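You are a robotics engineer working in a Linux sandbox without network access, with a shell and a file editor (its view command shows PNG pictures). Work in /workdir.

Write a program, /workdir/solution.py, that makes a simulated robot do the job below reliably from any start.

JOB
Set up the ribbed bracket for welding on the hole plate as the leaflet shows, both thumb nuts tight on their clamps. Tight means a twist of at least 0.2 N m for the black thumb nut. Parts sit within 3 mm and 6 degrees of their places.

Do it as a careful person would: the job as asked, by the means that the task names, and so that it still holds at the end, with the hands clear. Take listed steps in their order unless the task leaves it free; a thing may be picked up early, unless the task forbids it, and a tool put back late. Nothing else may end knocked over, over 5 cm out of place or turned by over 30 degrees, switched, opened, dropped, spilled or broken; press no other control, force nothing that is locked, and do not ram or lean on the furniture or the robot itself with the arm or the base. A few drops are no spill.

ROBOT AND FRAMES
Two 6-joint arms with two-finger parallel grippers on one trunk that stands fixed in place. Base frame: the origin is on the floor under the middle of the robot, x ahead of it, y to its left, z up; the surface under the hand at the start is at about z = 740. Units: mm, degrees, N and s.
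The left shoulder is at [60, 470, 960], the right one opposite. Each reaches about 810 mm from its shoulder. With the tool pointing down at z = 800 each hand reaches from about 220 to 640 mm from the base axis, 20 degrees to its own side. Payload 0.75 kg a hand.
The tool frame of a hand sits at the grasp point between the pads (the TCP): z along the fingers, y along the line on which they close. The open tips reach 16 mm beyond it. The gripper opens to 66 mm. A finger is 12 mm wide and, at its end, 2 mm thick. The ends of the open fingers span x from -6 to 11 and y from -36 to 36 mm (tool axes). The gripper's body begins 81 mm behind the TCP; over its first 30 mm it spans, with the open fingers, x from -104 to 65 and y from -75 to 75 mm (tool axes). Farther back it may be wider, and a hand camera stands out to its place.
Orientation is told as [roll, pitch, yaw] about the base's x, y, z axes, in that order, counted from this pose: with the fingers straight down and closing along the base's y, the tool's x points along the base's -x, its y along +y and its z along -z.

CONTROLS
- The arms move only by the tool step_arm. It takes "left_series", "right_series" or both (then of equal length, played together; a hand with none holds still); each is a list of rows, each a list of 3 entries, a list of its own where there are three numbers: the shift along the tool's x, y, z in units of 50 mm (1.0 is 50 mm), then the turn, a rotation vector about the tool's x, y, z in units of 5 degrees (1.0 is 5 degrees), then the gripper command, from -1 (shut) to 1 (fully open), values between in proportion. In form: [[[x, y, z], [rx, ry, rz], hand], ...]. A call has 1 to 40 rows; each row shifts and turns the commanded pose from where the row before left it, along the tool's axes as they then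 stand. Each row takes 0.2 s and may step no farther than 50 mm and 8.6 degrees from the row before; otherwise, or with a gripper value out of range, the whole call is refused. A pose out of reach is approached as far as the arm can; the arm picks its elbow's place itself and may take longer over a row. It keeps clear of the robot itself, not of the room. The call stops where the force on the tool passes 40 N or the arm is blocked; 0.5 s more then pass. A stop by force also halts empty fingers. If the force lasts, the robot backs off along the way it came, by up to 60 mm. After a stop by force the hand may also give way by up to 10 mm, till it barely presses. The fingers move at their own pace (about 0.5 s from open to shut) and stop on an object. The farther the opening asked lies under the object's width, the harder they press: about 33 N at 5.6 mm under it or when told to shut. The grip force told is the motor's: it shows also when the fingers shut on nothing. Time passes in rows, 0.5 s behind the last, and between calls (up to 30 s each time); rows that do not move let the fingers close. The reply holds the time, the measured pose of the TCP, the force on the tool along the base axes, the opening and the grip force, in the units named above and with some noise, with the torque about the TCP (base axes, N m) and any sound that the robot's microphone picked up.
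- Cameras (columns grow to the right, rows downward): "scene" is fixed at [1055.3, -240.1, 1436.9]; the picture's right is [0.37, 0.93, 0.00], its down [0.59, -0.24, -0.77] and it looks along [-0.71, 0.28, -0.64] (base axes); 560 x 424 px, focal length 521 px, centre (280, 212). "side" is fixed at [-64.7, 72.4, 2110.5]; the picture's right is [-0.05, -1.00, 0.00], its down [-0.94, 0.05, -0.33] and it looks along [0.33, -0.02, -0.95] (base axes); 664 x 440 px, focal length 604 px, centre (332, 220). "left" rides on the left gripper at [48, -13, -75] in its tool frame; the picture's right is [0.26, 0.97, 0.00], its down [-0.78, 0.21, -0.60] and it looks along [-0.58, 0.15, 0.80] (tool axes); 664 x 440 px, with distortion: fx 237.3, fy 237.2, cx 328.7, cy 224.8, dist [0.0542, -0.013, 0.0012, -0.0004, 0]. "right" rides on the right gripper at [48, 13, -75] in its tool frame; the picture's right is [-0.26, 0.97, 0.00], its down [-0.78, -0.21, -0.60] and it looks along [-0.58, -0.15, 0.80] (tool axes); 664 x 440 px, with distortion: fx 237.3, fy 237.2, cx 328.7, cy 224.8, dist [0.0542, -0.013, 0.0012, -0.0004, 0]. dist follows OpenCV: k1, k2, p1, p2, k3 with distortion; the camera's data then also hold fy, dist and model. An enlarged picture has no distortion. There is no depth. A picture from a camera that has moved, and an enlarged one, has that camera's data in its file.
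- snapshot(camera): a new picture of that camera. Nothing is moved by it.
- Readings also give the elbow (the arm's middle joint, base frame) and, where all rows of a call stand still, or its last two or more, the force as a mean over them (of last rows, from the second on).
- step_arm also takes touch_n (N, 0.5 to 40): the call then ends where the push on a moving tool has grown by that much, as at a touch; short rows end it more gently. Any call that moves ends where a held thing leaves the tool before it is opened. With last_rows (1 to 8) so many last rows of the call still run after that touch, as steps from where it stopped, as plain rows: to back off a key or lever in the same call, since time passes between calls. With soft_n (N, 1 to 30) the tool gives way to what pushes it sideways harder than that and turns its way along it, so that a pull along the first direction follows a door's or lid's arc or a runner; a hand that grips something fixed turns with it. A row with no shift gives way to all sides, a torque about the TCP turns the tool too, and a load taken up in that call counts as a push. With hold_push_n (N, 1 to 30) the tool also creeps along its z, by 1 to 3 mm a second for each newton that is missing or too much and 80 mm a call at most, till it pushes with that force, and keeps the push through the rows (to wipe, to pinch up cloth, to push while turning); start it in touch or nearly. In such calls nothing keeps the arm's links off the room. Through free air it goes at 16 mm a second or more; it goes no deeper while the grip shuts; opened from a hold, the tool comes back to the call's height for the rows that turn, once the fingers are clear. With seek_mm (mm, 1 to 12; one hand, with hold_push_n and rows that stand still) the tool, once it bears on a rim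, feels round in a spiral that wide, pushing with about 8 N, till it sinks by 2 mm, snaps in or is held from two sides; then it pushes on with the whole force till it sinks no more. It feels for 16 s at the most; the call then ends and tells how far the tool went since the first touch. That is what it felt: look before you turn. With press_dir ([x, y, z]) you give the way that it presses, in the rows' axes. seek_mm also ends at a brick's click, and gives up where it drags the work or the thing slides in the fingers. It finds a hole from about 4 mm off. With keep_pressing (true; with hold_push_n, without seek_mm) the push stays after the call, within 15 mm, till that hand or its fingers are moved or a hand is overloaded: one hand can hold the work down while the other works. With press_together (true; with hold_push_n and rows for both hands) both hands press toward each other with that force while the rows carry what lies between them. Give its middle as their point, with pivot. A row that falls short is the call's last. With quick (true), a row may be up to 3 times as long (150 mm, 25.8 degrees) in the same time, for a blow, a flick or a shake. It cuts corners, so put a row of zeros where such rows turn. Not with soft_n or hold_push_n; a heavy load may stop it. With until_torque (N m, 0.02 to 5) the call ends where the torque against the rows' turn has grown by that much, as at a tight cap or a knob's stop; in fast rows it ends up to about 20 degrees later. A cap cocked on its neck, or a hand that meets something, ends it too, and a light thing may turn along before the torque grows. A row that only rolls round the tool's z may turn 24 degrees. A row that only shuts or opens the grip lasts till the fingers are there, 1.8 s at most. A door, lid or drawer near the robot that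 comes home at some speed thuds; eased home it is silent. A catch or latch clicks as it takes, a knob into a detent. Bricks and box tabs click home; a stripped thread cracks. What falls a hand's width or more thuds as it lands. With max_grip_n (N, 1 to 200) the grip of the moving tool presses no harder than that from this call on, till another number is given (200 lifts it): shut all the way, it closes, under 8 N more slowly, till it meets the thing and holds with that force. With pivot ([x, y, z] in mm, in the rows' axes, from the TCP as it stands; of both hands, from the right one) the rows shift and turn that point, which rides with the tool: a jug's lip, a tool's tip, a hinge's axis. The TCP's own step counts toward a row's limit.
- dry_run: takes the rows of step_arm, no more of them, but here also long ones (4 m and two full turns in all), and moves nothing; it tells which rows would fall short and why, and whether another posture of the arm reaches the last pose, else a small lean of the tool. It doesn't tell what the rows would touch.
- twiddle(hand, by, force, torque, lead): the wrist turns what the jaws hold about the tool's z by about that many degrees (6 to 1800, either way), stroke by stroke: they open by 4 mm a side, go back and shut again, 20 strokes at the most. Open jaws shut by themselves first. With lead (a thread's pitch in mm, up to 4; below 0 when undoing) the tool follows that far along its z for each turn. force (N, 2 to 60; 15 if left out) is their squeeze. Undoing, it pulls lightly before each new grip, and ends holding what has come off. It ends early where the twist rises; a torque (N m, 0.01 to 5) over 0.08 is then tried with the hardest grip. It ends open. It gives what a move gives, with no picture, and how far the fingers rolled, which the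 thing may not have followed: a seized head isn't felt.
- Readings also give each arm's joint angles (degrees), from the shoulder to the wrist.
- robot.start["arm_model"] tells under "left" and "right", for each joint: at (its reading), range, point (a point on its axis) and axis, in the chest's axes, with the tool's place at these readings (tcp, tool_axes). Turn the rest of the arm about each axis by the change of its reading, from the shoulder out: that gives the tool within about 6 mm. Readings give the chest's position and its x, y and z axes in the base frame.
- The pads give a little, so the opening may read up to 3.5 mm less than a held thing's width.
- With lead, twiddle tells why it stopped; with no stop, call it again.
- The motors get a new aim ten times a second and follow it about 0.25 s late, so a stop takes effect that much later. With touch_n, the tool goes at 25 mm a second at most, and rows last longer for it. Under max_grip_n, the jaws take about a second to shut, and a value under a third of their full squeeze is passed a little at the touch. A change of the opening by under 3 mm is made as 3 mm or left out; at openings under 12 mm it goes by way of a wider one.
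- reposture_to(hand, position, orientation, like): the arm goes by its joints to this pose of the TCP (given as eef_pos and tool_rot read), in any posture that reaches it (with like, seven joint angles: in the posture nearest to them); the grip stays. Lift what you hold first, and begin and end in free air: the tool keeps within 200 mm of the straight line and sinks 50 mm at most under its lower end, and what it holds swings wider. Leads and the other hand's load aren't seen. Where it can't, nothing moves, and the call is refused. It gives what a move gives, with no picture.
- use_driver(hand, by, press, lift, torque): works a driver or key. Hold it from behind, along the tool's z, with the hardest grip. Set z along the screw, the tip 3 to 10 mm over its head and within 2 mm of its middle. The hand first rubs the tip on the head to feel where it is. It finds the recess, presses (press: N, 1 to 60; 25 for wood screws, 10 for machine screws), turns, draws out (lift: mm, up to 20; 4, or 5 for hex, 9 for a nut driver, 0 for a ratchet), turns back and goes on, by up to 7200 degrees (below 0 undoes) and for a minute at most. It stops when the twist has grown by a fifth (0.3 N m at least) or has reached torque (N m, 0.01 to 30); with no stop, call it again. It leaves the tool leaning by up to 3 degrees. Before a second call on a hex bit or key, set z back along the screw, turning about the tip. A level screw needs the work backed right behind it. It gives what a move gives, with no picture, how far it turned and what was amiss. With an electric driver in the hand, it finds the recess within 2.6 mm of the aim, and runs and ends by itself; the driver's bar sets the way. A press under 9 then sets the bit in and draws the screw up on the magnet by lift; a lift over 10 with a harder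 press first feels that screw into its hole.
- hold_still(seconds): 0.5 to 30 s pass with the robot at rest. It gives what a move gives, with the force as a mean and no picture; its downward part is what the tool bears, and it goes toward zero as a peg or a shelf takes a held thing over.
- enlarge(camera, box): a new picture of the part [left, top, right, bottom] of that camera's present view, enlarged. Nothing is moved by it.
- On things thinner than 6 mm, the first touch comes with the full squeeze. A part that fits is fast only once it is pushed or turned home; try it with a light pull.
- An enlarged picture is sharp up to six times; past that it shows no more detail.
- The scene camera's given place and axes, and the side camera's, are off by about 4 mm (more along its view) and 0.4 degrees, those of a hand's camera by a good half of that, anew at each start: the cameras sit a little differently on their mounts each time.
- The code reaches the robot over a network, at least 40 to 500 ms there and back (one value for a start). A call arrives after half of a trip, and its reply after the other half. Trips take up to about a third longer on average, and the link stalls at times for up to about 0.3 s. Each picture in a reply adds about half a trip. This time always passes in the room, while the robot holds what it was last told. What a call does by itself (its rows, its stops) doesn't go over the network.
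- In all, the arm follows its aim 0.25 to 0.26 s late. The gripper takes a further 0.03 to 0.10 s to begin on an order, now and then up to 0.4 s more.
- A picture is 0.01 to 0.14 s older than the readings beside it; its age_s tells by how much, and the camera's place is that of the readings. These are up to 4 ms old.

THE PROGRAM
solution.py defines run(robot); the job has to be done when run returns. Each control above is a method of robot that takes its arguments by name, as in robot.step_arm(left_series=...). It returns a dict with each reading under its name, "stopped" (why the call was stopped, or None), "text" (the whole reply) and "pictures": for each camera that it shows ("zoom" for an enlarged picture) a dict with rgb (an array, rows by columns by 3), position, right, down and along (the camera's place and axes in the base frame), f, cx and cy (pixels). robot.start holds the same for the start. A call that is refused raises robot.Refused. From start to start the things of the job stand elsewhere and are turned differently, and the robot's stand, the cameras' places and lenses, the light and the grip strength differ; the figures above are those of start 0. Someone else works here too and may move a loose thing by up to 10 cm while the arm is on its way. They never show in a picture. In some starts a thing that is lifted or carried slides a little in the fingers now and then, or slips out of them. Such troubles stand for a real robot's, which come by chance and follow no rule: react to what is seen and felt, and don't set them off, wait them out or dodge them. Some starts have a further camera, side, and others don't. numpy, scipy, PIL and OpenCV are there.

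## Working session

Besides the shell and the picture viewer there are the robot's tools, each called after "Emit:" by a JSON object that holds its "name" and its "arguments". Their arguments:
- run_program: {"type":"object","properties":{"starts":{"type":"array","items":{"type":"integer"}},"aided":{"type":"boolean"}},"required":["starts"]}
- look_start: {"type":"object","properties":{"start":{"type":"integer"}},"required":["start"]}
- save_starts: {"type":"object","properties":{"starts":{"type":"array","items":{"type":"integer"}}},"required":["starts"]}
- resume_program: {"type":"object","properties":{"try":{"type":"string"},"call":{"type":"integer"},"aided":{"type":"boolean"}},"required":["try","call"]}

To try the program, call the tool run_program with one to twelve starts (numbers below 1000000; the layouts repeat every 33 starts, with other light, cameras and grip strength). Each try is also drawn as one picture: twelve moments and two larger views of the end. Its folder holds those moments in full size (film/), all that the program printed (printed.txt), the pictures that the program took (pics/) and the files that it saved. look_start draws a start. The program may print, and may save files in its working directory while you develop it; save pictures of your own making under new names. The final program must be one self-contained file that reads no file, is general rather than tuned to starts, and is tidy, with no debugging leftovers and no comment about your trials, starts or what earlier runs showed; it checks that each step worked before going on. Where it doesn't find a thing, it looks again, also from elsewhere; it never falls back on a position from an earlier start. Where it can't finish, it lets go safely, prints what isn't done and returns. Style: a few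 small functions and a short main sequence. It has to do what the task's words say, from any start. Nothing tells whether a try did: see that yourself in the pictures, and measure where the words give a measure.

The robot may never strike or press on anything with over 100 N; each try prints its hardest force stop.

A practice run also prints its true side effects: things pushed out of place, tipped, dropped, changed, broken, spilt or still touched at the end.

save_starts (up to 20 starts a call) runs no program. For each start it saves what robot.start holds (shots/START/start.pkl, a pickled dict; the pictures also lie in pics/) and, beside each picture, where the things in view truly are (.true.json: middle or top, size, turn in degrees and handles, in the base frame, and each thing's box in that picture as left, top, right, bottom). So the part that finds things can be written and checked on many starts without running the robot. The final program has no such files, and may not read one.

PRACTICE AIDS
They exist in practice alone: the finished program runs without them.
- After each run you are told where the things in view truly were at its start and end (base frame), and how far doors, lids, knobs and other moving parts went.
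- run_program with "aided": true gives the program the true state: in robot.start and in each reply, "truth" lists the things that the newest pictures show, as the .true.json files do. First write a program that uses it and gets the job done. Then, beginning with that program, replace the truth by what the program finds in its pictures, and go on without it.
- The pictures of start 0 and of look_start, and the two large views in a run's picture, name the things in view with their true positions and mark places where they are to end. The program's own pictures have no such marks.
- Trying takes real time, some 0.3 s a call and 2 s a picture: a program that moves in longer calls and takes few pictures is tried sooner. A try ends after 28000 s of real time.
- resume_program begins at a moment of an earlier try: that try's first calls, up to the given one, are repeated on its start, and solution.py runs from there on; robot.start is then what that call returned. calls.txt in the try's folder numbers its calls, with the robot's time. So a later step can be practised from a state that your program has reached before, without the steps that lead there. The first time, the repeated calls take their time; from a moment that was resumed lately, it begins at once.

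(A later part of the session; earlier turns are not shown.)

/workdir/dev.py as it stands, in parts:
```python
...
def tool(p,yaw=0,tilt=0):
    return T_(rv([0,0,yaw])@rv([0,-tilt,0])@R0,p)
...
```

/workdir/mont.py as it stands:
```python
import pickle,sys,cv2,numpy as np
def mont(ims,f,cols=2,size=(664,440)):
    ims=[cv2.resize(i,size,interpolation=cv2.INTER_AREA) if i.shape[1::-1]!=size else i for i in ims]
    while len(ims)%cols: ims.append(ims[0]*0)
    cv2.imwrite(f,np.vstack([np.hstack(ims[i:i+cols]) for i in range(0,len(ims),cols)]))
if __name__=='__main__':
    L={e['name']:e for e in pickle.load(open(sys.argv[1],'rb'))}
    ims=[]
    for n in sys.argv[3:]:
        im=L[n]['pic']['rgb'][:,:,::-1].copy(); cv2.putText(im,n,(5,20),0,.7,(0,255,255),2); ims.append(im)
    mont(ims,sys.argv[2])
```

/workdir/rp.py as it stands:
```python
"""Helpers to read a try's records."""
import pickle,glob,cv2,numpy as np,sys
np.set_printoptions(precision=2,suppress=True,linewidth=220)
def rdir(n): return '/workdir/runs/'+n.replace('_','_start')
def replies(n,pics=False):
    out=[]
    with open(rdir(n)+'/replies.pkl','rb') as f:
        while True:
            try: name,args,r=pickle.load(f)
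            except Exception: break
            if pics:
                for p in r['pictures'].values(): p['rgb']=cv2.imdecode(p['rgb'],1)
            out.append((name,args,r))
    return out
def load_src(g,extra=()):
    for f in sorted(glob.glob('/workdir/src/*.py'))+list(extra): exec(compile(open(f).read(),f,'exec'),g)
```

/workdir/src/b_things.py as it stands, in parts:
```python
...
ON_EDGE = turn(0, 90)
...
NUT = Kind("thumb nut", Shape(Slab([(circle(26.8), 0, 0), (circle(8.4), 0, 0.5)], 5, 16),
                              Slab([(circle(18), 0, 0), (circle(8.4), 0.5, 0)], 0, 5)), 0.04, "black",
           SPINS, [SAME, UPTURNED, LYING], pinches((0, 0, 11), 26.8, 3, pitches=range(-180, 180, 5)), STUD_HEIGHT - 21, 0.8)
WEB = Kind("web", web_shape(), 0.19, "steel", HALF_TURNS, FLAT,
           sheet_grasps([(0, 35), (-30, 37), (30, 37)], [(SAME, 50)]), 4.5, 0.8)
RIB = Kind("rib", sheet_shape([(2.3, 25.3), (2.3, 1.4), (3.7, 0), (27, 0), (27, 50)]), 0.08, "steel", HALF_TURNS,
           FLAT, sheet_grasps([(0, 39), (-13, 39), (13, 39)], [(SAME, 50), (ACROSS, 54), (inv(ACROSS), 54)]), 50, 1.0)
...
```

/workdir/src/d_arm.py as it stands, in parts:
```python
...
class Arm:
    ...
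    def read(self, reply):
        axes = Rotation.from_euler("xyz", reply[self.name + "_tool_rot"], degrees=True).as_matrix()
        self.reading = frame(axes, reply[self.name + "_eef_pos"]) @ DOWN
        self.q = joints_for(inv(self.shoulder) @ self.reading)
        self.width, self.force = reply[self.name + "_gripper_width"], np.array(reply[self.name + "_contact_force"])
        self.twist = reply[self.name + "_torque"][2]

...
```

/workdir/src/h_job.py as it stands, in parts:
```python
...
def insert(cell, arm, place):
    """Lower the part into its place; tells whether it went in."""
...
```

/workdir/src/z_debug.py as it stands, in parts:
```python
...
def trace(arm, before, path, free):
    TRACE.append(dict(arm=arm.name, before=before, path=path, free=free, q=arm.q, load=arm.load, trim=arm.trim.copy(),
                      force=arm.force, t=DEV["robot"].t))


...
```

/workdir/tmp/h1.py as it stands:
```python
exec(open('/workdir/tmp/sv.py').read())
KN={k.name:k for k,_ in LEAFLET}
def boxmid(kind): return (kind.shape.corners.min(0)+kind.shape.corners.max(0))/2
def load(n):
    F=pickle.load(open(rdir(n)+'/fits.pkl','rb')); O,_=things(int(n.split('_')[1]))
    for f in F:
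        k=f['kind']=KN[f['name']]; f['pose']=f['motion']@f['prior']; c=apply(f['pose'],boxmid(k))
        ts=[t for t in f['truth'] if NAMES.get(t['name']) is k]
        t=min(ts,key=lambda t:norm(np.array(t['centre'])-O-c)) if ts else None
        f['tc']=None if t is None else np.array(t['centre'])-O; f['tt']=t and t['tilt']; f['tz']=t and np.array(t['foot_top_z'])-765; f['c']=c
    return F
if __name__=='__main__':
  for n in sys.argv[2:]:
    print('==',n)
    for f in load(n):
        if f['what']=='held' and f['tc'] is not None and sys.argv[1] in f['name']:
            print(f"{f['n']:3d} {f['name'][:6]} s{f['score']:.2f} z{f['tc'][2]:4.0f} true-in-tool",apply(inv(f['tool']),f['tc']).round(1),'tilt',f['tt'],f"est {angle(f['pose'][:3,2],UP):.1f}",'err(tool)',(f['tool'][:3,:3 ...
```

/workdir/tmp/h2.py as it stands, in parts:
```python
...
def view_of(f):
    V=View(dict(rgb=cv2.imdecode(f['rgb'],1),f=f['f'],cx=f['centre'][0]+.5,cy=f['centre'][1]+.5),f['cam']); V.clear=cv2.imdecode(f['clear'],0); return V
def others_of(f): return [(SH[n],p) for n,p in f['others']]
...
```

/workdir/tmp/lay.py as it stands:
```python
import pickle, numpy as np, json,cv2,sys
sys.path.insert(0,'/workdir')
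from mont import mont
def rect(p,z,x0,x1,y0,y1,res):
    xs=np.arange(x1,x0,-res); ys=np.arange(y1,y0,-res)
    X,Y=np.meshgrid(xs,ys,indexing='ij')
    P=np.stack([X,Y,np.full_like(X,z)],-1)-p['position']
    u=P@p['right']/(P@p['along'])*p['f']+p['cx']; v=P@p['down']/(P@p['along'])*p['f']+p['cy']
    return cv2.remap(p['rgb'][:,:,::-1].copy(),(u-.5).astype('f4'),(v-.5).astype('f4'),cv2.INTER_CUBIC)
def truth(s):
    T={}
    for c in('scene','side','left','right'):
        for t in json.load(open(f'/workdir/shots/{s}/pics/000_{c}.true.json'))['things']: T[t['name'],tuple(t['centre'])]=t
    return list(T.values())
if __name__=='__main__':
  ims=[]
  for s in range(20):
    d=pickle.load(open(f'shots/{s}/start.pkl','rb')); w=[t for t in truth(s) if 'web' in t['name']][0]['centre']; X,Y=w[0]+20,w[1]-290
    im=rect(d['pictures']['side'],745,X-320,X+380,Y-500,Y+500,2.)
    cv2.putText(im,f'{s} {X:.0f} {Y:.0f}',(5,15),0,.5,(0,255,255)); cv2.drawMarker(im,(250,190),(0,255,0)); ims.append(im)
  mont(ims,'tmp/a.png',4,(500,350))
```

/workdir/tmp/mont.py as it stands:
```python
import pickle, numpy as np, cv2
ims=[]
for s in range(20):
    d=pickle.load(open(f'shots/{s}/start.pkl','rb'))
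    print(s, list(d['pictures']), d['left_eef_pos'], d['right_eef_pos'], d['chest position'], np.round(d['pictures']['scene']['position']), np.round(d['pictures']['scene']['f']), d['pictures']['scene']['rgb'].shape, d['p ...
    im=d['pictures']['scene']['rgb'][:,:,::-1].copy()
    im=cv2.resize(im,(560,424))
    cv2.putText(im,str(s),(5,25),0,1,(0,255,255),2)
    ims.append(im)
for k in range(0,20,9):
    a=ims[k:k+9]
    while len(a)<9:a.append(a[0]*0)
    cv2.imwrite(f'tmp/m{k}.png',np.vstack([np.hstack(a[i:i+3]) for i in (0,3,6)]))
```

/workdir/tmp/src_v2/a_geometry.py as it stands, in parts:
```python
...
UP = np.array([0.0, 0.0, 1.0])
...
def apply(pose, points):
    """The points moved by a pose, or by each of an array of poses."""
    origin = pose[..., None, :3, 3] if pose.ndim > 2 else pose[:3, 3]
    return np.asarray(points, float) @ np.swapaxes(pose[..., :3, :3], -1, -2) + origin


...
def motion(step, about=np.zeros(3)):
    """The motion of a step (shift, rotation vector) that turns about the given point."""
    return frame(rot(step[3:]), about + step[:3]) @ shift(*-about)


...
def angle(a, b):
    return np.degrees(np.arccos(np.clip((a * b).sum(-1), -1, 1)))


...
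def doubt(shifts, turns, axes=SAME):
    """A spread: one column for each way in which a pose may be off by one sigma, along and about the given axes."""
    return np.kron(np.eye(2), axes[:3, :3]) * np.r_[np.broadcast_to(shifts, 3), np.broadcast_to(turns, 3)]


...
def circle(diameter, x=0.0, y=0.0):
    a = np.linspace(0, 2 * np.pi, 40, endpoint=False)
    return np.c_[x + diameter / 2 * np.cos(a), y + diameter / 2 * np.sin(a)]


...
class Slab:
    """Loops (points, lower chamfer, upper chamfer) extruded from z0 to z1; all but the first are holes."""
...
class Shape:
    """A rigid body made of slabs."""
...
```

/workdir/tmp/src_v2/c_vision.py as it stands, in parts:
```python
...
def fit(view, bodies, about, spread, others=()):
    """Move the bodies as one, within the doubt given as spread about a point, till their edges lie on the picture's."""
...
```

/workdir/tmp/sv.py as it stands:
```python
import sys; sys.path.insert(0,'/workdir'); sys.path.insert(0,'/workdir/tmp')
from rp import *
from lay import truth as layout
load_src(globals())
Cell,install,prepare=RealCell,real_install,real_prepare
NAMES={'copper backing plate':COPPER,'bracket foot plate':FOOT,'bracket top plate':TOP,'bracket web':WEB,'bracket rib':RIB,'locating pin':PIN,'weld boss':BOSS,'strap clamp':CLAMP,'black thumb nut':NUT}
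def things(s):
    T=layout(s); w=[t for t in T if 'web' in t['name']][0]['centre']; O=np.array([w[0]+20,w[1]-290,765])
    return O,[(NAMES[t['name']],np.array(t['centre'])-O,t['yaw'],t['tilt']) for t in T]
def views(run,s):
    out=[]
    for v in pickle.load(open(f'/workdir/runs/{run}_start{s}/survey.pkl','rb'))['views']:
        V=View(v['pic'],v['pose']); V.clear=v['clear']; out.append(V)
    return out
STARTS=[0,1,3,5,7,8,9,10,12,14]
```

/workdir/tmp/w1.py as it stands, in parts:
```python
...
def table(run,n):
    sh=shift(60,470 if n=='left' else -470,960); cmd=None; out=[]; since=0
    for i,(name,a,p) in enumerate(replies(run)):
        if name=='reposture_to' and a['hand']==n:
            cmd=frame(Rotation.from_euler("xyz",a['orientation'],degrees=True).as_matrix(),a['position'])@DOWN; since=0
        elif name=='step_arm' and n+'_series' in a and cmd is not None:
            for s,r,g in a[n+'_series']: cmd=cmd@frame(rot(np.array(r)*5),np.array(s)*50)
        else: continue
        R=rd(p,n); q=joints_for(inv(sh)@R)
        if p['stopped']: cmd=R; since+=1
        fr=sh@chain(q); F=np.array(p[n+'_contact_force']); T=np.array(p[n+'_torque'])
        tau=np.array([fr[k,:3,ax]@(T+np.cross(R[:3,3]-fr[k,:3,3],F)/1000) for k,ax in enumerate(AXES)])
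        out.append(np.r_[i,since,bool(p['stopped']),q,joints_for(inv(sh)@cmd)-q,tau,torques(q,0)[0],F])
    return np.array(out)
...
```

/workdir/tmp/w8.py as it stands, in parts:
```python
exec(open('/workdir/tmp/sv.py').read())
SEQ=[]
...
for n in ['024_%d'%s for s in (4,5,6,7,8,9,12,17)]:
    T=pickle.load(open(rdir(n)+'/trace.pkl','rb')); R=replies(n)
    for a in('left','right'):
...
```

```bash
cd /workdir && export OMP_NUM_THREADS=1 && cat > tmp/h3.py <<'E'
exec(open('/workdir/tmp/h2.py').read().split("if __name__=='__main__':\n    F={")[0])
def sheet(kind,ch,th=4):
    s=kind.shape.slabs[0]; return Shape(Slab([(s.loops[0][0],ch,ch)],-th/2,th/2,ON_EDGE))
def seqs(runs,kind):
    out=[]
    for n in runs:
        new=True
        for f in load(n):
            if f['kind'] is not kind: continue
            if f['what']=='close': new=True
            if f['what']=='held' and f['tc'] is not None:
                if new: out.append([]); new=False
                if not out[-1] or out[-1][-1]['call']!=f['call']: f['run']=n; out[-1].append(f)
    return out
def watch2(view,shape,tool,anchor,others,A,B):
    body=(shape,tool@anchor); fits=[]
    for k,(sh,tu,slide) in enumerate((A,B)):
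        spread=doubt(sh,tu,tool); spread[:3,2]+=slide*-UP*np.sign(-spread[2,2])
        fits.append(fit(view,[body],tool[:3,3],spread,others))
    found=fits[1] if fits[1].score>fits[0].score+0.04 else fits[0]
    return inv(tool)@found.motion@body[1],found is fits[1],fits
if __name__=='__main__':
    kind=KN[sys.argv[1]]; S=seqs(sys.argv[2].split(','),kind)
    for ch,th in eval(sys.argv[3]):
        shape=sheet(kind,ch,th) if kind in(RIB,WEB) else kind.shape; E=[]
        for s in S:
            anchor=inv(s[0]['tool'])@s[0]['prior']
            for f in s[:int(os.environ.get('N',5))]:
                hold,slid,fits=watch2(view_of(f),shape,f['tool'],anchor,others_of(f),*eval(os.environ.get('P','((1,.6,1),(.5,1.5,.6),0),((1.5,.6,1),(.6,6,.8),5)')))
                if slid: anchor=hold
                pose=f['tool']@hold; e=f['tool'][:3,:3].T@(apply(pose,boxmid(kind))-f['tc']); E.append([*e,angle(pose[:3,2],UP)-f['tt'],max(x.score for x in fits)])
                if os.environ.get('V'): print(f['run'],f['n'],f"z{f['tc'][2]:.0f}",'true',apply(inv(f['tool']),f['tc']).round(1),'err',e.round(1),'tilt',f['tt'],round(angle(pose[:3,2],UP),1),'slid' if slid else '',[round(x.score,2) for x in fits])
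        E=np.array(E); print(ch,th,len(E),'mean',E.mean(0),'std',E.std(0),'max',abs(E).max(0))
E
V=1 python3 tmp/h3.py rib 024_6,024_9 "[(0.3,4)]" | head -70; python3 tmp/h3.py rib 024_6,024_9 "[(0,4),(0.5,4),(0,3.6)]"
```

```text
024_6 141 z42 true [11.9 -0.6 26.9] err [0.4 0.6 0.6] tilt 0 0.5  [np.float64(0.66), np.float64(0.66)]
024_6 143 z99 true [12.5  0.4 27.7] err [-0.3 -0.4 -0.2] tilt 1 0.9  [np.float64(0.68), np.float64(0.67)]
024_6 145 z92 true [12.9 -0.4 27.6] err [-0.7  0.5  0.1] tilt 0 0.5  [np.float64(0.7), np.float64(0.68)]
024_6 147 z37 true [12.8  0.1 27.9] err [-0.6 -0.1 -0.3] tilt 0 0.8  [np.float64(0.68), np.float64(0.68)]
024_6 149 z101 true [12.8  0.4 27.1] err [-0.7 -0.3  0.1] tilt 3 2.6  [np.float64(0.71), np.float64(0.7)]
024_6 157 z41 true [11.1  0.4 28. ] err [ 0.2 -0.5  0. ] tilt 0 0.3  [np.float64(0.66), np.float64(0.66)]
024_6 159 z99 true [10.9  0.2 29.2] err [-0.1 -0.4 -0.7] tilt 2 1.7  [np.float64(0.68), np.float64(0.7)]
024_6 161 z91 true [10.6  0.1 29.3] err [ 0.1 -0.2 -0.9] tilt 0 1.0  [np.float64(0.7), np.float64(0.72)]
024_6 163 z36 true [10.8  0.1 29.1] err [-0.1 -0.2 -0.2] tilt 0 1.2  [np.float64(0.68), np.float64(0.68)]
024_6 165 z101 true [10.5 -0.3 29.9] err [ 0.1  0.3 -1.4] tilt 6 6.6  [np.float64(0.69), np.float64(0.69)]
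024_6 194 z67 true [-1.9  0.3 26.1] err [-0.1  0.1  2.2] tilt 1 1.6  [np.float64(0.57), np.float64(0.58)]
024_9 139 z39 true [11.8 -0.8 27.5] err [0.1 0.9 0.1] tilt 0 0.3  [np.float64(0.63), np.float64(0.63)]
024_9 141 z100 true [10.8  0.  29.1] err [ 0.2 -0.1 -0.5] tilt 4 2.7  [np.float64(0.69), np.float64(0.69)]
024_9 143 z90 true [11.4  0.3 29.5] err [-0.4 -0.5 -1.1] tilt 1 0.3  [np.float64(0.7), np.float64(0.69)]
024_9 145 z34 true [10.4 -0.3 29.3] err [ 1.1  0.  -1.4] tilt 0 2.3  [np.float64(0.63), np.float64(0.65)]
024_9 147 z97 true [10.7 -0.  29.2] err [ 0.3  0.  -1.2] tilt 7 6.9  [np.float64(0.65), np.float64(0.67)]
024_9 165 z73 true [12.4 -0.1 29.8] err [-0.2 -0.1 -1.2] tilt 0 0.6  [np.float64(0.65), np.float64(0.65)]
024_9 167 z106 true [11.6  0.  29.5] err [ 0.6 -0.1 -0.4] tilt 1 1.1  [np.float64(0.67), np.float64(0.67)]
024_9 169 z92 true [11.9  0.2 29.3] err [ 0.3 -0.3 -0.1] tilt 0 0.7  [np.float64(0.69), np.float64(0.7)]
024_9 171 z34 true [11.9  0.3 29.6] err [ 0.1 -0.4 -0.4] tilt 0 0.5  [np.float64(0.65), np.float64(0.65)]
024_9 173 z95 true [12.6  0.7 29.2] err [-0.4 -0.7 -0.4] tilt 1 1.6  [np.float64(0.67), np.float64(0.68)]
024_9 191 z72 true [11.2  0.2 28.1] err [ 2.  -0.2 -0.1] tilt 7 2.0  [np.float64(0.46), np.float64(0.49)]
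024_9 194 z98 true [11.3 -0.3 28.2] err [ 0.7  0.2 -0.9] tilt 6 0.9 slid [np.float64(0.45), np.float64(0.52)]
024_9 196 z87 true [10.6  0.6 28.5] err [ 1.4 -0.7 -1.3] tilt 5 1.0  [np.float64(0.5), np.float64(0.52)]
024_9 198 z98 true [11.4 -0.3 28.6] err [ 0.8  0.1 -1. ] tilt 1 3.4  [np.float64(0.54), np.float64(0.54)]
024_9 200 z90 true [11.5  0.1 28.3] err [-0.5 -0.1  0.3] tilt 0 0.1 slid [np.float64(0.51), np.float64(0.62)]
024_9 206 z72 true [11.2  0.3 30.2] err [ 0.5 -0.4 -1.5] tilt 7 7.2 slid [np.float64(0.46), np.float64(0.55)]
024_9 208 z98 true [11.1  0.3 29.6] err [ 0.4 -0.4 -1.1] tilt 0 0.3  [np.float64(0.68), np.float64(0.66)]
024_9 210 z89 true [10.9  0.7 31.2] err [-0.2 -0.9 -1.9] tilt 3 2.0  [np.float64(0.67), np.float64(0.68)]
024_9 212 z38 true [10.3  0.4 30.7] err [ 0.2 -0.7 -1.6] tilt 1 1.6  [np.float64(0.64), np.float64(0.64)]
024_9 216 z39 true [12.4 -0.3 27.8] err [-0.2  0.3  0. ] tilt 0 0.3  [np.float64(0.62), np.float64(0.63)]
024_9 218 z101 true [12.5  0.4 28.1] err [-0.5 -0.4  0.2] tilt 0 0.8  [np.float64(0.69), np.float64(0.69)]
024_9 220 z93 true [12.3  0.1 27.9] err [-0.5 -0.1  0.7] tilt 1 0.8  [np.float64(0.69), np.float64(0.7)]
024_9 222 z38 true [12.8 -0.2 27.5] err [-0.7  0.2  0.6] tilt 2 2.2  [np.float64(0.66), np.float64(0.66)]
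024_9 224 z98 true [12.8  0.6 27.5] err [-0.8 -0.6  0.8] tilt 3 3.1  [np.float64(0.71), np.float64(0.71)]
024_9 238 z40 true [13.4  0.1 27.3] err [-0.3 -0.1  0.3] tilt 0 0.6  [np.float64(0.6), np.float64(0.62)]
024_9 240 z103 true [13.   0.5 27. ] err [-0.1 -0.5  1.3] tilt 1 0.7  [np.float64(0.71), np.float64(0.71)]
024_9 242 z92 true [13.8  0.5 27. ] err [-0.8 -0.5  1.1] tilt 1 0.8  [np.float64(0.68), np.float64(0.69)]
024_9 244 z38 true [13.1 -0.  27. ] err [0.  0.1 1.1] tilt 2 2.7  [np.float64(0.65), np.float64(0.64)]
024_9 246 z99 true [13.7  0.2 27.4] err [-0.7 -0.2  0.6] tilt 3 3.3  [np.float64(0.68), np.float64(0.66)]
024_9 288 z40 true [11.6 -0.3 25.9] err [-0.   0.4  1.5] tilt 0 0.9  [np.float64(0.66), np.float64(0.69)]
024_9 290 z101 true [11.7  0.6 26.7] err [-0.5 -0.5  1.7] tilt 0 0.6  [np.float64(0.7), np.float64(0.69)]
024_9 292 z93 true [11.6  0.8 25.7] err [-0.2 -0.7  2.9] tilt 1 0.2  [np.float64(0.67), np.float64(0.68)]
024_9 294 z38 true [11.3  0.9 25.8] err [-0.1 -0.7  3. ] tilt 1 0.9  [np.float64(0.64), np.float64(0.65)]
024_9 296 z100 true [11.9  0.6 25.8] err [-0.6 -0.4  2.7] tilt 2 1.4  [np.float64(0.69), np.float64(0.69)]
0.3 4 45 mean [-0.02 -0.19  0.05 -0.04  0.66] std [0.59 0.38 1.19 1.43 0.05] max [2.   0.95 3.01 5.1  0.72]
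0 4 45 mean [-0.26  0.12  2.53 -0.16  0.78] std [0.68 0.38 3.02 1.47 0.07] max [ 2.5   1.12 10.65  5.72  0.88]
0.5 4 45 mean [ 0.33 -0.17 -0.17 -0.05  0.59] std [0.56 0.35 1.19 1.83 0.05] max [2.14 0.74 2.93 5.36 0.69]
0 3.6 45 mean [ 0.08 -0.36 -0.5  -0.05  0.78] std [0.79 0.4  1.48 1.15 0.09] max [3.66 1.08 5.66 4.75 0.89]
```

```bash
cd /workdir && export OMP_NUM_THREADS=1 && (python3 tmp/h3.py rib 024_6,024_9 "[(0,3.7),(0.15,4),(0.2,4),(0.1,3.8)]" & python3 tmp/h3.py web 024_6,024_9 "[(0,4),(0,3.7),(0.15,4),(0.3,4)]" | sed 's/^/web /'; wait); grep -n "confirm thumb\|held thumb\|close thumb" runs/024_start9/log.txt | head -12 | cut -c1-140
```

```text
web 0 4 8 mean [-0.07  0.34 -0.15  0.04  0.68] std [0.25 0.3  0.37 0.26 0.03] max [0.47 0.75 0.69 0.53 0.73]
web 0 3.7 8 mean [-0.06  0.25 -0.24  0.16  0.7 ] std [0.24 0.33 0.4  0.19 0.05] max [0.43 0.67 0.78 0.35 0.78]
web 0.15 4 8 mean [-0.04  0.31 -0.14  0.03  0.67] std [0.26 0.33 0.39 0.22 0.02] max [0.47 0.75 0.65 0.5  0.72]
web 0.3 4 8 mean [-0.09  0.3  -0.33  0.14  0.62] std [0.28 0.34 0.24 0.19 0.02] max [0.47 0.75 0.7  0.36 0.67]
0 3.7 45 mean [-0.04 -0.26  0.15 -0.18  0.79] std [0.75 0.38 1.53 1.18 0.08] max [3.13 1.13 4.1  4.41 0.88]
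0.15 4 45 mean [-0.19 -0.11  0.73 -0.11  0.75] std [0.56 0.36 1.29 1.19 0.06] max [1.85 0.9  4.   5.21 0.81]
0.2 4 45 mean [-0.13 -0.12  0.63 -0.2   0.72] std [0.54 0.37 1.22 1.51 0.07] max [1.59 0.89 3.58 5.92 0.78]
0.1 3.8 45 mean [ 0.09 -0.26 -0.14 -0.18  0.76] std [0.95 0.4  1.96 1.33 0.08] max [3.37 1.33 5.99 5.78 0.85]
294:[222 t399 cpu51] close thumb nut #82 score 0.70 n193 [-1.83  0.54 -1.18  0.27  0.29 -0.  ]
300:[227 t406 cpu51] held thumb nut #83 score 0.72 n152 [-0.    0.16 -1.05 -0.07 -0.06 -0.21]
303:[229 t410 cpu52] held thumb nut #85 score 0.72 n153 [ 0.08 -0.17 -0.45 -0.17 -0.19 -0.03]
308:[232 t412 cpu52] held thumb nut #87 score 0.71 n154 [ 0.01 -0.04 -0.22  0.01 -0.5  -0.03]
314:[237 t420 cpu52] confirm thumb nut #89 score 0.63 n189 [ 0.24  0.11  0.23 -0.89 -0.18 -0.  ]
318:[245 t444 cpu52] confirm thumb nut #91 score 0.64 n187 [ 0.27  0.2  -1.07 -0.56 -0.11 -0.  ]
322:[253 t468 cpu53] confirm thumb nut #93 score 0.70 n181 [ 0.26  0.08 -1.16 -1.13 -0.08 -0.  ]
326:[261 t492 cpu53] confirm thumb nut #95 score 0.70 n181 [ 0.23  0.08 -1.17 -1.11 -0.01 -0.  ]
330:[269 t516 cpu53] confirm thumb nut #97 score 0.69 n180 [ 0.27  0.16 -0.98 -0.74 -0.18  0.  ]
334:[277 t541 cpu54] confirm thumb nut #99 score 0.67 n182 [ 0.34  0.28 -1.04 -0.34 -0.22  0.  ]
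338:[285 t565 cpu54] confirm thumb nut #101 score 0.68 n173 [ 0.26  0.35 -0.78 -0.29 -0.12  0.  ]
345:[300 t600 cpu55] close thumb nut #102 score 0.63 n186 [-1.23  0.25  2.35 -0.35  0.16 -0.  ]
```

```bash
cd /workdir && export OMP_NUM_THREADS=1 && cat > tmp/h4.py <<'E'
exec(open('/workdir/tmp/h2.py').read().split("if __name__=='__main__':\n    F={")[0])
F=[f for n in ('024_6','024_8','024_9','024_12') for f in load(n) if f['kind'] is NUT and f['tc'] is not None and f['score']>.5]
F=[f for k,f in enumerate(F) if f['what']!='confirm' or k%3==0]
for D,ch,hole,hc in eval(sys.argv[1]):
    shape=Shape(Slab([(circle(D),0,ch),(circle(hole),0,hc)],5,16),Slab([(circle(18),0,0),(circle(8.4),.5,0)],0,5)); E={}
    for f in F:
        V=view_of(f); c=apply(f['pose'],(0,0,8))
        r=fit(V,[(shape,f['pose'])],c,doubt((2,2,3),(1,1,.01)),others_of(f)); e=apply(r.motion@f['pose'],(0,0,8))-f['tc']
        E.setdefault(f['what'],[]).append([*(f['tool'][:3,:3].T@e),r.score])
    print(D,ch,hole,hc,*[f"{k} n{len(v)} {np.mean(v,0)} ±{np.std(v,0)[2]:.1f}" for k,v in E.items()])
E
(python3 tmp/h4.py "[(26.8,0,8.4,.5),(27.2,0,8.4,.5),(27.6,0,8.4,.5),(28,0,8.4,.5)]" & python3 tmp/h4.py "[(27.3,0,8.4,0),(27.3,0,9,0),(28,0.8,8.4,.5),(27.3,0,8,0)]"; wait); python3 tmp/h2.py 024_9 82 87 97
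```

```text
27.3 0 8.4 0 close n19 [ 0.46  0.02 -1.2   0.6 ] ±0.7 held n22 [ 0.26  0.06 -0.19  0.69] ±0.4 confirm n26 [-0.26  0.03  0.01  0.66] ±0.3
27.3 0 9 0 close n19 [ 0.41  0.03 -1.05  0.62] ±0.5 held n22 [ 0.23  0.05 -0.17  0.68] ±0.4 confirm n26 [-0.27  0.01  0.02  0.66] ±0.3
28 0.8 8.4 0.5 close n19 [ 0.36 -0.01 -1.5   0.44] ±2.3 held n22 [ 0.13 -0.1  -0.48  0.51] ±1.3 confirm n26 [-0.5  -0.05 -0.14  0.5 ] ±0.6
27.3 0 8 0 close n19 [ 0.46  0.04 -1.18  0.59] ±0.5 held n22 [ 0.23  0.06 -0.2   0.66] ±0.4 confirm n26 [-0.21  0.03 -0.11  0.65] ±0.3
26.8 0 8.4 0.5 close n19 [ 1.06  0.05 -3.24  0.63] ±0.7 held n22 [ 0.96  0.1  -1.64  0.7 ] ±0.4 confirm n26 [ 0.45  0.06 -1.45  0.65] ±0.2
27.2 0 8.4 0.5 close n19 [ 0.56  0.02 -1.62  0.62] ±0.5 held n22 [ 0.45  0.07 -0.6   0.68] ±0.4 confirm n26 [-0.07  0.04 -0.44  0.65] ±0.3
27.6 0 8.4 0.5 close n19 [0.06 0.04 0.06 0.59] ±0.5 held n22 [-0.09  0.03  0.48  0.66] ±0.4 confirm n26 [-0.6   0.01  0.6   0.64] ±0.5
28 0 8.4 0.5 close n19 [-0.43  0.04  1.73  0.57] ±0.7 held n22 [-0.63 -0.02  1.57  0.64] ±0.5 confirm n26 [-1.1  -0.01  1.59  0.63] ±0.6
```

View /workdir/tmp/a.png

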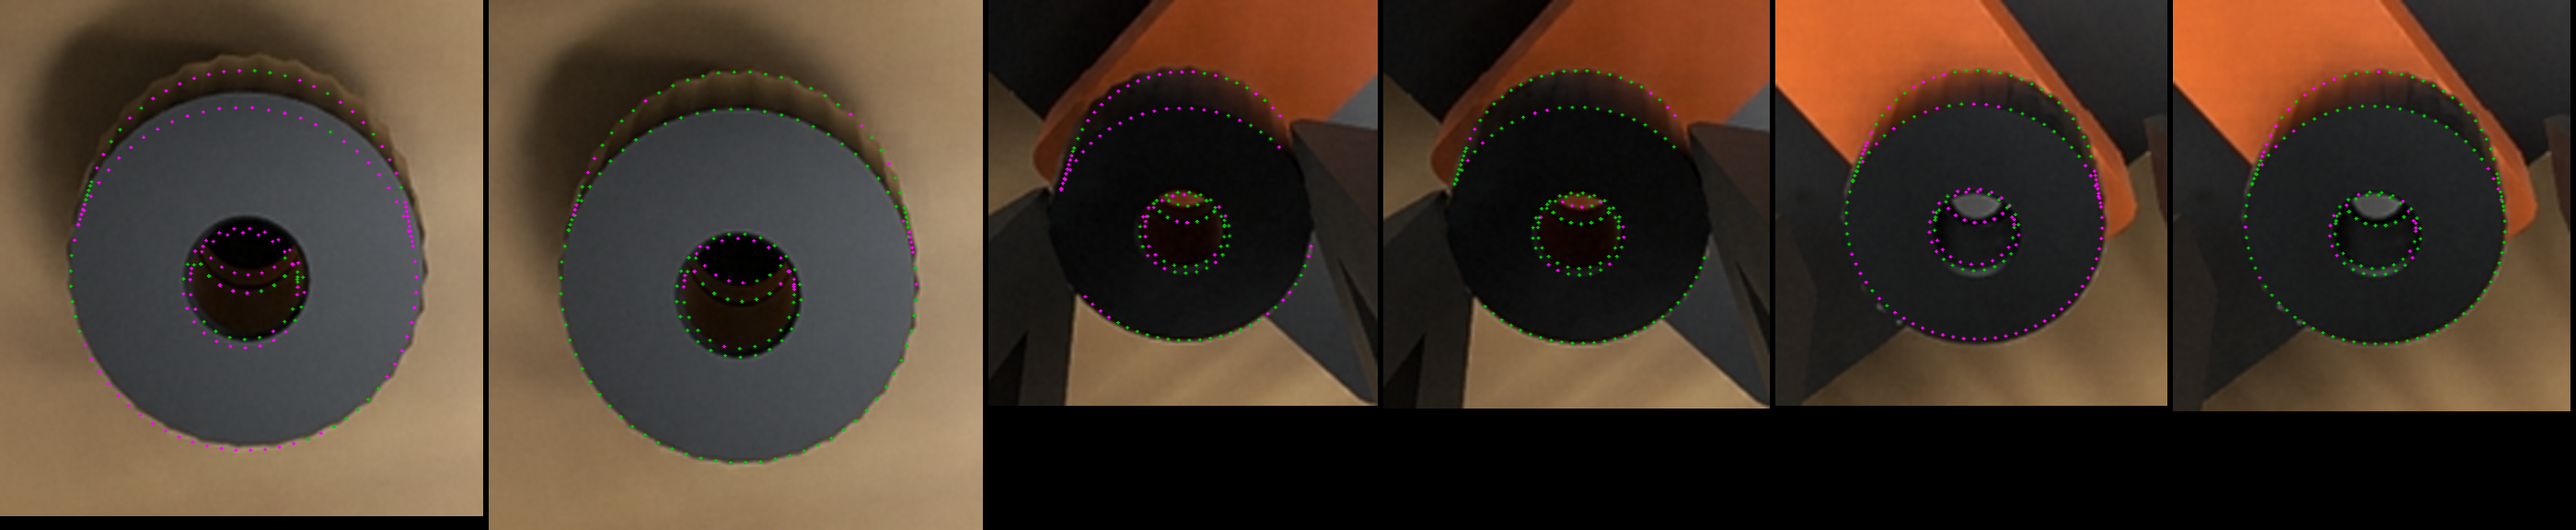

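```bash
cd /workdir && for s in 6 8 9 12; do echo "== $s"; grep -E "\] (stroke|nut) " runs/024_start$s/log.txt | sed -E 's/ cpu[0-9]+//; s/ +/ /g; s/\[ /[/g' | awk '{ if ($3=="nut") printf "\n%s %s h%s len%s at%s: ", $1,$3,$4,$5,$6; else printf "%s/%s(w%s) ", $4,$5,$7 }'; echo; done; grep -h "gripped" runs/024_start*/log.txt | awk '{print $7, $6}' | sort -n | awk '{a[$1]=a[$1]" "$2} END{for(k in a) print k":"a[k]}' | cut -c1-260; python3 - <<'E'
import sys; sys.path.insert(0,'/workdir')
from rp import *
for s in (4,5,6,7,8,9,12,17):
    R=replies(f'024_{s}'); print(s,[round(float(np.median([r[2][h+'_finger_force'] for r in R if r[2].get(h+'_finger_force',0)>10] or [0])),1) for h in('left','right')],end='; ')
E
```

```text
== 6

[241 nut h7.76 len67 at48: 0.22/0.03(w26.80) 0.28/0.06(w26.80) 0.39/0.03(w26.40) 0.49/0.03(w26.60) 0.46/0.00(w26.80) 0.06/0.06(w26.40) 2.25/0.33(w26.40) 
[325 nut h8.69 len67 at47: 0.63/0.15(w26.40) 0.48/0.06(w26.60) 0.21/0.14(w26.40) 0.41/0.18(w26.60) 0.49/0.14(w26.80) 0.26/0.13(w26.40) 
[389 nut h2.88 len67 at35: 1.83/0.20(w26.60) 
[413 nut h2.34 len65 at7: 2.66/0.48(w26.40) 
== 8

[248 nut h7.81 len21 at3: -0.11/0.15(w26.60) 0.27/0.10(w26.60) 0.23/0.15(w26.30) 0.07/0.16(w26.60) 0.38/0.21(w26.60) 0.10/0.10(w26.60) 0.67/0.12(w26.30) 0.04/0.14(w26.60) 0.08/0.18(w26.60) 0.40/0.17(w26.60) 0.42/0.13(w26.30) 0.17/0.16(w26.60) 0.39/0.17(w26.60) 0.73/0.11(w26.60) 0.14/0.17(w26.60) 0.27/0.11(w26.60) 0.23/0.09(w26.60) -0.17/0.14(w26.30) 0.22/0.15(w26.60) 2.03/0.38(w26.30) 
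[380 nut h8.44 len66 at45: 0.11/0.06(w26.60) 0.24/0.07(w26.30) 0.32/0.05(w26.60) 0.12/0.10(w26.60) 0.12/0.05(w26.60) 0.28/0.06(w26.60) 2.26/0.44(w26.30) 
[451 nut h3.41 len66 at15: 2.75/0.45(w26.60) 2.29/0.44(w26.30) 
[482 nut h2.16 len66 at45: 2.26/0.37(w26.30) 1.91/0.38(w26.30) 
[513 nut h2.25 len67 at48: 2.59/0.37(w26.30) 2.43/0.33(w26.30) 
[545 nut h5.24 len28 at9: 1.80/0.33(w26.30) 1.88/0.32(w26.30) 1.65/0.29(w26.30) 1.53/0.27(w26.30) 1.38/0.19(w26.30) 1.49/0.25(w26.30) 1.52/0.23(w26.30) 1.27/0.11(w26.30) 1.25/0.26(w26.30) 1.13/0.20(w26.30) 1.20/0.24(w26.30) 
== 9

[233 nut h8.76 len66 at48: 0.44/0.08(w26.50) 0.31/0.06(w26.50) 0.38/0.03(w26.70) 0.36/0.03(w26.50) 0.65/0.03(w26.50) 0.44/0.01(w26.50) 2.06/0.28(w26.50) 
[304 nut h2.75 len65 at36: 2.01/0.35(w26.50) 
[345 nut h7.86 len66 at46: 0.30/0.11(w26.50) 0.37/0.17(w26.50) 0.36/0.08(w26.50) 0.64/0.10(w26.50) 0.72/0.17(w26.70) 0.91/0.09(w26.70) 2.06/0.28(w24.60) 
== 12

[344 nut h7.81 len65 at27: 0.81/0.10(w26.60) 0.63/0.12(w26.40) 0.72/0.14(w26.40) 0.68/0.06(w26.40) 0.60/0.12(w26.40) 0.60/0.12(w26.40) 
[408 nut h3.25 len55 at29: 
[424 nut h2.74 len67 at49: 1.59/0.29(w26.40) 
[447 nut h2.11 len24 at6: 1.71/0.24(w26.60) 1.54/0.23(w26.60) 1.58/0.21(w26.40) 1.45/0.22(w26.40) 
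[487 nut h2.78 len55 at29: 
26.80: 0.00 26.30 26.40 26.40 26.40 26.50 26.50 26.50 26.60 26.60 26.60 26.60 26.60 26.80 26.80 26.80 26.80 26.80 26.80
4: 3.00 3.00 3.00 3.00 3.00 3.00 3.00 3.00 3.00 3.00 3.40 3.50
16: 14.70 14.70 14.70 14.70 14.80 14.80 14.80 14.80 14.80 14.80 14.80 14.80 14.80 14.80 14.90 14.90 15.00 15.00
24: 23.50 23.50 23.50 23.50 23.50 23.60 23.60 23.70 23.70 23.70 23.70 23.70 23.80 23.80
54: 35.10
55: 54.30
56: 55.50 55.50 55.70 55.70 55.70 55.80 55.80 55.90 55.90 55.90 55.90 55.90 55.90 55.90 55.90 55.90 55.90 55.90 55.90 56.00
4 [29.8, 29.9]; 5 [33.2, 33.0]; 6 [30.0, 30.0]; 7 [33.1, 32.9]; 8 [33.0, 33.0]; 9 [33.0, 33.0]; 12 [24.0, 23.8]; 17 [32.8, 32.9]; 
```

```bash
cd /workdir && export OMP_NUM_THREADS=1 && cat > tmp/n1.py <<'E'
exec(open('/workdir/tmp/sv.py').read())
n,a,t0,t1=sys.argv[1],sys.argv[2],float(sys.argv[3]),float(sys.argv[4])
R=replies(n); T={round(t['t'],1):t for t in pickle.load(open(rdir(n)+'/trace.pkl','rb')) if t['arm']==a}
yaw=None
for i,(name,args,r) in enumerate(R):
    for t in r.get('truth') or []:
        if 'nut' in t['name'] and t['centre'][2]>785: yaw=t['yaw']
    if name=='step_arm' and t0<r['t']<t1 and a+'_series' in args:
        t=T.get(round(r['t'],1)); rows=args[a+'_series']
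        print(i,f"t{r['t']:.0f} n{len(rows):2d} turn{sum(x[1][2] for x in rows)*5:5.0f} w{r[a+'_gripper_width']:.1f} g{r[a+'_finger_force']:.0f}",'F',np.round(r[a+'_contact_force']),'T',r[a+'_torque'],'' if t is None else f"miss {(t['path'][-1]-t['q']).round(2)} trim6 {t['trim'][5]:.2f} q6 {t['q'][5]:.0f}",yaw)
E
python3 tmp/n1.py 024_12 right 810 1000 | cut -c1-170; tail -30 runs/024_start12/printed.txt | cut -c1-300
```

```text
376 t813 n40 turn  290 w26.4 g24 F [-12. -12.   1.] T [0.2, -0.5, 0.13]  175.0
377 t815 n 6 turn   30 w26.4 g24 F [-13. -11.   2.] T [0.16, -0.35, 0.12] miss [ 0.05  0.37 -0.59  0.07  0.49  0.62] trim6 -0.29 q6 161 146.0
378 t816 n 1 turn   -1 w26.4 g24 F [14. 14. -4.] T [-0.07, 0.0, 0.01]  146.0
379 t818 n 1 turn    0 w39.5 g0 F [-5. -2. -4.] T [0.26, -0.28, 0.01]  146.0
381 t827 n40 turn -289 w39.5 g0 F [-16. -14.   2.] T [0.32, -0.21, -0.02]  146.0
382 t829 n 6 turn  -30 w39.5 g0 F [-2. -2.  2.] T [-0.04, 0.17, -0.07] miss [ 0.12  0.41 -0.5  -0.03  0.07  0.29] trim6 -0.29 q6 -160 146.0
383 t830 n 1 turn    0 w26.6 g23 F [7. 6. 3.] T [-0.06, 0.33, -0.05]  147.0
384 t839 n40 turn  290 w26.4 g24 F [-13. -12.   1.] T [0.17, -0.45, 0.08]  -139.0
385 t841 n 6 turn   30 w26.4 g24 F [-14. -12.   2.] T [0.15, -0.39, 0.12] miss [ 0.04  0.35 -0.44  0.02  0.16  0.64] trim6 -0.29 q6 161 -169.0
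386 t842 n 1 turn   -1 w26.4 g24 F [20. 18. -1.] T [-0.22, 0.25, -0.03]  -169.0
387 t843 n 1 turn    0 w39.5 g0 F [16. 13. -3.] T [-0.07, 0.06, 0.01]  -169.0
389 t852 n40 turn -289 w39.5 g0 F [-16. -14.   1.] T [0.32, -0.17, -0.06]  -169.0
390 t854 n 6 turn  -30 w39.5 g0 F [-7. -6.  2.] T [0.05, 0.11, -0.05] miss [ 0.06  0.52 -0.64 -0.06 -0.01  0.32] trim6 -0.29 q6 -160 -169.0
391 t856 n 1 turn    0 w26.6 g24 F [-6. -6.  2.] T [0.12, 0.15, -0.04]  -168.0
392 t865 n40 turn  290 w0.0 g19 F [-6. -6.  0.] T [0.01, -0.18, 0.04]  17.0
394 t868 n 5 turn    0 w0.0 g19 F [ 3.  3. -7.] T [0.2, -0.3, 0.03] miss [ 0.02  1.12  0.36 -0.01 -0.09  0.51] trim6 -0.29 q6 132 17.0
396 t872 n 9 turn   -3 w65.5 g0 F [16. 11.  1.] T [-0.3, 0.21, 0.12] miss [-0.02  0.02  0.04  0.31  0.   -0.02] trim6 -0.29 q6 115 17.0
398 t875 n12 turn  -48 w65.5 g0 F [ 5.  5. -4.] T [0.27, -0.19, 0.0] miss [ 0.1   0.12 -0.21 -0.18  0.21  0.06] trim6 -0.29 q6 88 17.0
400 t879 n11 turn    3 w65.5 g0 F [-13.  -3.   0.] T [-0.12, -0.3, -0.17] miss [ 0.06 -0.12  0.26  0.26 -0.09  0.37] trim6 -0.28 q6 42 17.0
402 t885 n17 turn  -75 w65.5 g0 F [-13. -12.   0.] T [0.32, -0.17, 0.01] miss [ 0.01 -0.43  0.82 -0.38 -0.34  0.09] trim6 -0.16 q6 7 17.0
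404 t887 n 6 turn   -0 w39.5 g0 F [1. 1. 5.] T [-0.19, 0.28, -0.05] miss [-0.05  0.16 -0.46  0.04 -0.04  0.18] trim6 -0.14 q6 7 17.0
405 t888 n 2 turn    0 w39.5 g0 F [-12. -10.   1.] T [0.05, -0.17, 0.03] miss [-0.04  0.   -0.13 -0.15  0.01  0.18] trim6 -0.10 q6 7 17.0
406 t890 n 5 turn   -0 w39.5 g0 F [1. 1. 5.] T [-0.26, 0.24, -0.03] miss [-0.05 -0.06  0.1  -0.14 -0.26  0.22] trim6 -0.07 q6 7 17.0
407 t891 n 1 turn    0 w26.8 g24 F [-0. -1.  5.] T [-0.3, 0.04, -0.06]  17.0
408 t893 n 5 turn   -0 w26.8 g25 F [-16. -14.  11.] T [0.04, 0.05, -0.07] miss [-0.02  0.47  0.13 -0.18 -0.86  0.1 ] trim6 -0.07 q6 7 17.0
409 t898 n20 turn  124 w0.0 g19 F [-13. -13.  -1.] T [0.22, -0.31, 0.02]  13.0
411 t901 n 5 turn    0 w0.0 g19 F [ 6.  6. -6.] T [0.21, -0.29, 0.04] miss [-0.01  1.02  0.44  0.07 -0.05 -0.01] trim6 -0.07 q6 133 13.0
413 t905 n10 turn  -19 w65.7 g0 F [18. 12.  2.] T [-0.28, 0.22, 0.08] miss [-0.05  0.01 -0.02  0.04 -0.18 -0.08] trim6 -0.07 q6 100 13.0
415 t909 n14 turn  -62 w65.7 g0 F [11. 13.  0.] T [-0.16, 0.27, -0.04] miss [ 0.04 -0.13  0.17 -0.1  -0.33 -0.21] trim6 -0.08 q6 62 13.0
417 t913 n11 turn  -15 w65.7 g0 F [-16.  -6.  -3.] T [-0.05, -0.32, -0.21] miss [-0.05  0.21 -0.37  0.41  0.37 -0.2 ] trim6 -0.12 q6 13 13.0
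419 t918 n13 turn   46 w65.7 g0 F [-9. -8.  1.] T [0.01, -0.03, 0.01] miss [-0.06 -0.04  0.26 -0.13 -0.07  0.06] trim6 -0.16 q6 81 13.0
421 t920 n 6 turn   -0 w39.7 g0 F [3. 1. 4.] T [-0.16, 0.34, 0.01] miss [ 0.12  0.09 -0.03 -0.38 -0.18  0.15] trim6 -0.15 q6 81 13.0
422 t922 n 5 turn   -0 w39.7 g0 F [2. 1. 5.] T [-0.16, 0.31, -0.01] miss [ 0.11  0.26 -0.28 -0.38 -0.    0.07] trim6 -0.12 q6 81 13.0
423 t923 n 1 turn    0 w26.8 g24 F [3. 3. 8.] T [-0.14, 0.37, -0.06]  13.0
424 t925 n 5 turn    0 w26.8 g24 F [1. 2. 9.] T [-0.26, 0.22, 0.02] miss [ 0.02  0.24  0.47 -0.3  -0.71  0.2 ] trim6 -0.12 q6 80 13.0
425 t929 n15 turn   85 w26.4 g24 F [18. 14. -2.] T [-0.27, 0.28, 0.29] miss [ 0.04  0.39 -0.78  0.05  0.31  1.62] trim6 -0.12 q6 164 12.0
426 t930 n 1 turn   -2 w26.4 g24 F [14. 13. -1.] T [-0.2, 0.31, 0.02]  12.0
427 t931 n 1 turn    0 w39.3 g0 F [-4. -5. -3.] T [0.27, -0.27, 0.06]  12.0
429 t940 n40 turn -291 w39.3 g0 F [19. 17. -5.] T [-0.32, 0.19, 0.04]  12.0
430 t942 n 7 turn  -37 w39.3 g0 F [18. 16. -5.] T [-0.32, 0.18, -0.02] miss [-0.06  0.42 -0.71  0.07  0.36 -0.15] trim6 -0.12 q6 -164 12.0
431 t944 n 1 turn    0 w26.6 g24 F [10.  9. -2.] T [-0.25, 0.0, -0.01]  12.0
432 t952 n40 turn  292 w0.0 g17 F [-4. -3. -1.] T [0.0, -0.14, 0.02]  12.0
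434 t956 n 5 turn    0 w0.0 g17 F [ 6.  6. -6.] T [0.32, -0.19, 0.02] miss [-0.01  1.34 -0.11  0.18  0.47  0.56] trim6 -0.12 q6 118 12.0
436 t959 n 9 turn   -6 w65.9 g0 F [16. 11.  0.] T [0.09, -0.36, -0.1] miss [-0.02  0.12 -0.21  0.03  0.32 -0.15] trim6 -0.12 q6 101 12.0
438 t964 n14 turn  -62 w65.9 g0 F [11. 13.  1.] T [-0.19, 0.35, -0.06] miss [ 0.05  0.1  -0.09 -0.2  -0.13  0.  ] trim6 -0.15 q6 62 12.0
440 t967 n11 turn  -15 w65.9 g0 F [-7. -3.  0.] T [-0.05, -0.23, -0.11] miss [-0.03  0.33 -0.51  0.3   0.51  0.16] trim6 -0.15 q6 13 12.0
442 t972 n12 turn   46 w65.9 g0 F [-16. -12.  -0.] T [0.12, -0.03, 0.02] miss [-0.03  0.08 -0.09  0.02 -0.04  0.  ] trim6 -0.12 q6 75 12.0
444 t974 n 6 turn   -0 w40.1 g0 F [2. 1. 5.] T [-0.18, 0.31, 0.02] miss [ 0.12  0.19 -0.19 -0.33 -0.1   0.23] trim6 -0.12 q6 75 12.0
445 t976 n 5 turn   -0 w40.1 g0 F [0. 1. 5.] T [-0.2, 0.32, 0.01] miss [ 0.08 -0.01  0.06 -0.21 -0.13  0.19] trim6 -0.07 q6 75 12.0
446 t977 n 1 turn    0 w26.8 g24 F [8. 5. 5.] T [0.01, 0.38, 0.0]  12.0
447 t979 n 5 turn    0 w26.8 g24 F [2. 2. 9.] T [-0.03, 0.14, 0.05] miss [ 0.05  0.26  0.34 -0.16 -0.5   0.03] trim6 -0.07 q6 74 12.0
448 t983 n15 turn   83 w26.6 g24 F [15. 11. -2.] T [-0.13, 0.35, 0.24] miss [ 0.07 -0.22  0.33 -0.08 -0.42  1.82] trim6 -0.07 q6 162 11.0
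449 t984 n 1 turn   -2 w26.6 g25 F [ 0. -0. -4.] T [-0.06, 0.1, 0.0]  11.0
450 t985 n 1 turn    0 w39.5 g0 F [-0. -0. -1.] T [-0.07, 0.02, 0.03]  11.0
452 t990 n19 turn -111 w39.5 g0 F [-19. -15.   2.] T [0.31, -0.23, -0.05] miss [-0.08  0.28 -0.51  0.29  0.33 -0.3 ] trim6 -0.07 q6 47 11.0
453 t991 n 1 turn    0 w26.8 g24 F [2. 1. 3.] T [-0.1, 0.15, 0.0]  11.0
454 t996 n19 turn  113 w26.6 g23 F [16. 12. -4.] T [-0.1, 0.38, 0.23] miss [-0.03 -0.04  0.06  0.24 -0.28  1.42] trim6 -0.07 q6 162 10.0
455 t997 n 1 turn   -1 w26.6 g24 F [ 2.  3. -4.] T [-0.03, 0.11, -0.03]  10.0
456 t998 n 1 turn    0 w39.5 g0 F [ 2.  2. -1.] T [-0.15, 0.09, 0.02]  10.0
Stopped, as a thumb nut could not be fitted: the thumb nut slipped out of the fingers. Not fitted: thumb nut, thumb nut, web, rib, rib, rib, rib, top plate, weld boss, weld boss
```

```bash
cd /workdir && export OMP_NUM_THREADS=1 && cat tmp/p1.py tmp/lay.py; python3 - <<'E'
import sys; sys.path.insert(0,'/workdir')
from rp import *
for s in (6,8,9,12):
    last={}
    for r in replies(f'024_{s}'):
        for t in r[2].get('truth') or []:
            if 'clamp' in t['name'] and t['centre'][2]>770 and t['centre'][2]<779:
                k=round(t['centre'][1]/100); 
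                if not last.get(k) or last[k][-1]!=t['yaw']: last.setdefault(k,[]).append(t['yaw'])
    print(s,last)
E
```

```text
exec(open('/workdir/tmp/sv.py').read())
import time
def note(*a): pass
def truecell(s):
    O,T=things(s)
    class R: start=pickle.load(open(f'/workdir/shots/{s}/start.pkl','rb'))
    cell=Cell(R)
    for a in cell.arms: a.base=shift(*-O)
    free=list(cell.parts)
    for k,c,yaw,tilt in T:
        p=[p for p in free if p.kind is k][0]; free.remove(p)
        R_=turn(2,yaw)@turn(1,tilt)
        mid=(k.shape.corners.min(0)+k.shape.corners.max(0))/2
        p.pose=shift(*c)@R_@shift(*-mid)
    return cell
if __name__=='__main__':
  for s in map(int,sys.argv[1:]):
    cell=truecell(s); out=[]
    for kind,places in LEAFLET:
        for place in places:
            part=min((p for p in cell.parts if p.kind is kind and p.place is None),key=lambda p:p.middle[1])
            t=time.process_time(); leg,tool=plan_pick(cell,part,place,cell.arms); t=time.process_time()-t
            out.append(f"{kind.name.split()[-1 if 'plate' not in kind.name else 0]} {leg.cost:.1f}"+(f" {leg.arm.name[0]} {angle(tool[:3,2],-UP):.0f}>{angle(leg.end[:3,2],-UP):.0f}"+('' if leg.then=='fit' else ' '+leg.then.upper()) if np.isfinite(leg.cost) else '')+(f' {t:.0f}s' if t>2 else ''))
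            part.pose=part.place=place
    print(s,things(s)[0][:2],' | '.join(out))
import pickle, numpy as np, json,cv2,sys
sys.path.insert(0,'/workdir')
from mont import mont
def rect(p,z,x0,x1,y0,y1,res):
    xs=np.arange(x1,x0,-res); ys=np.arange(y1,y0,-res)
    X,Y=np.meshgrid(xs,ys,indexing='ij')
    P=np.stack([X,Y,np.full_like(X,z)],-1)-p['position']
    u=P@p['right']/(P@p['along'])*p['f']+p['cx']; v=P@p['down']/(P@p['along'])*p['f']+p['cy']
    return cv2.remap(p['rgb'][:,:,::-1].copy(),(u-.5).astype('f4'),(v-.5).astype('f4'),cv2.INTER_CUBIC)
def truth(s):
    T={}
    for c in('scene','side','left','right'):
        for t in json.load(open(f'/workdir/shots/{s}/pics/000_{c}.true.json'))['things']: T[t['name'],tuple(t['centre'])]=t
    return list(T.values())
if __name__=='__main__':
  ims=[]
  for s in range(20):
    d=pickle.load(open(f'shots/{s}/start.pkl','rb')); w=[t for t in truth(s) if 'web' in t['name']][0]['centre']; X,Y=w[0]+20,w[1]-290
    im=rect(d['pictures']['side'],745,X-320,X+380,Y-500,Y+500,2.)
    cv2.putText(im,f'{s} {X:.0f} {Y:.0f}',(5,15),0,.5,(0,255,255)); cv2.drawMarker(im,(250,190),(0,255,0)); ims.append(im)
  mont(ims,'tmp/a.png',4,(500,350))
6 {0: [-90.0, -135.0, -90.0], 2: [90.0, 89.0]}
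8 {0: [180.0, -90.0], 2: [91.0]}
9 {0: [-90.0], 2: [90.0]}
12 {-1: [-89.0], 1: [90.0]}
```

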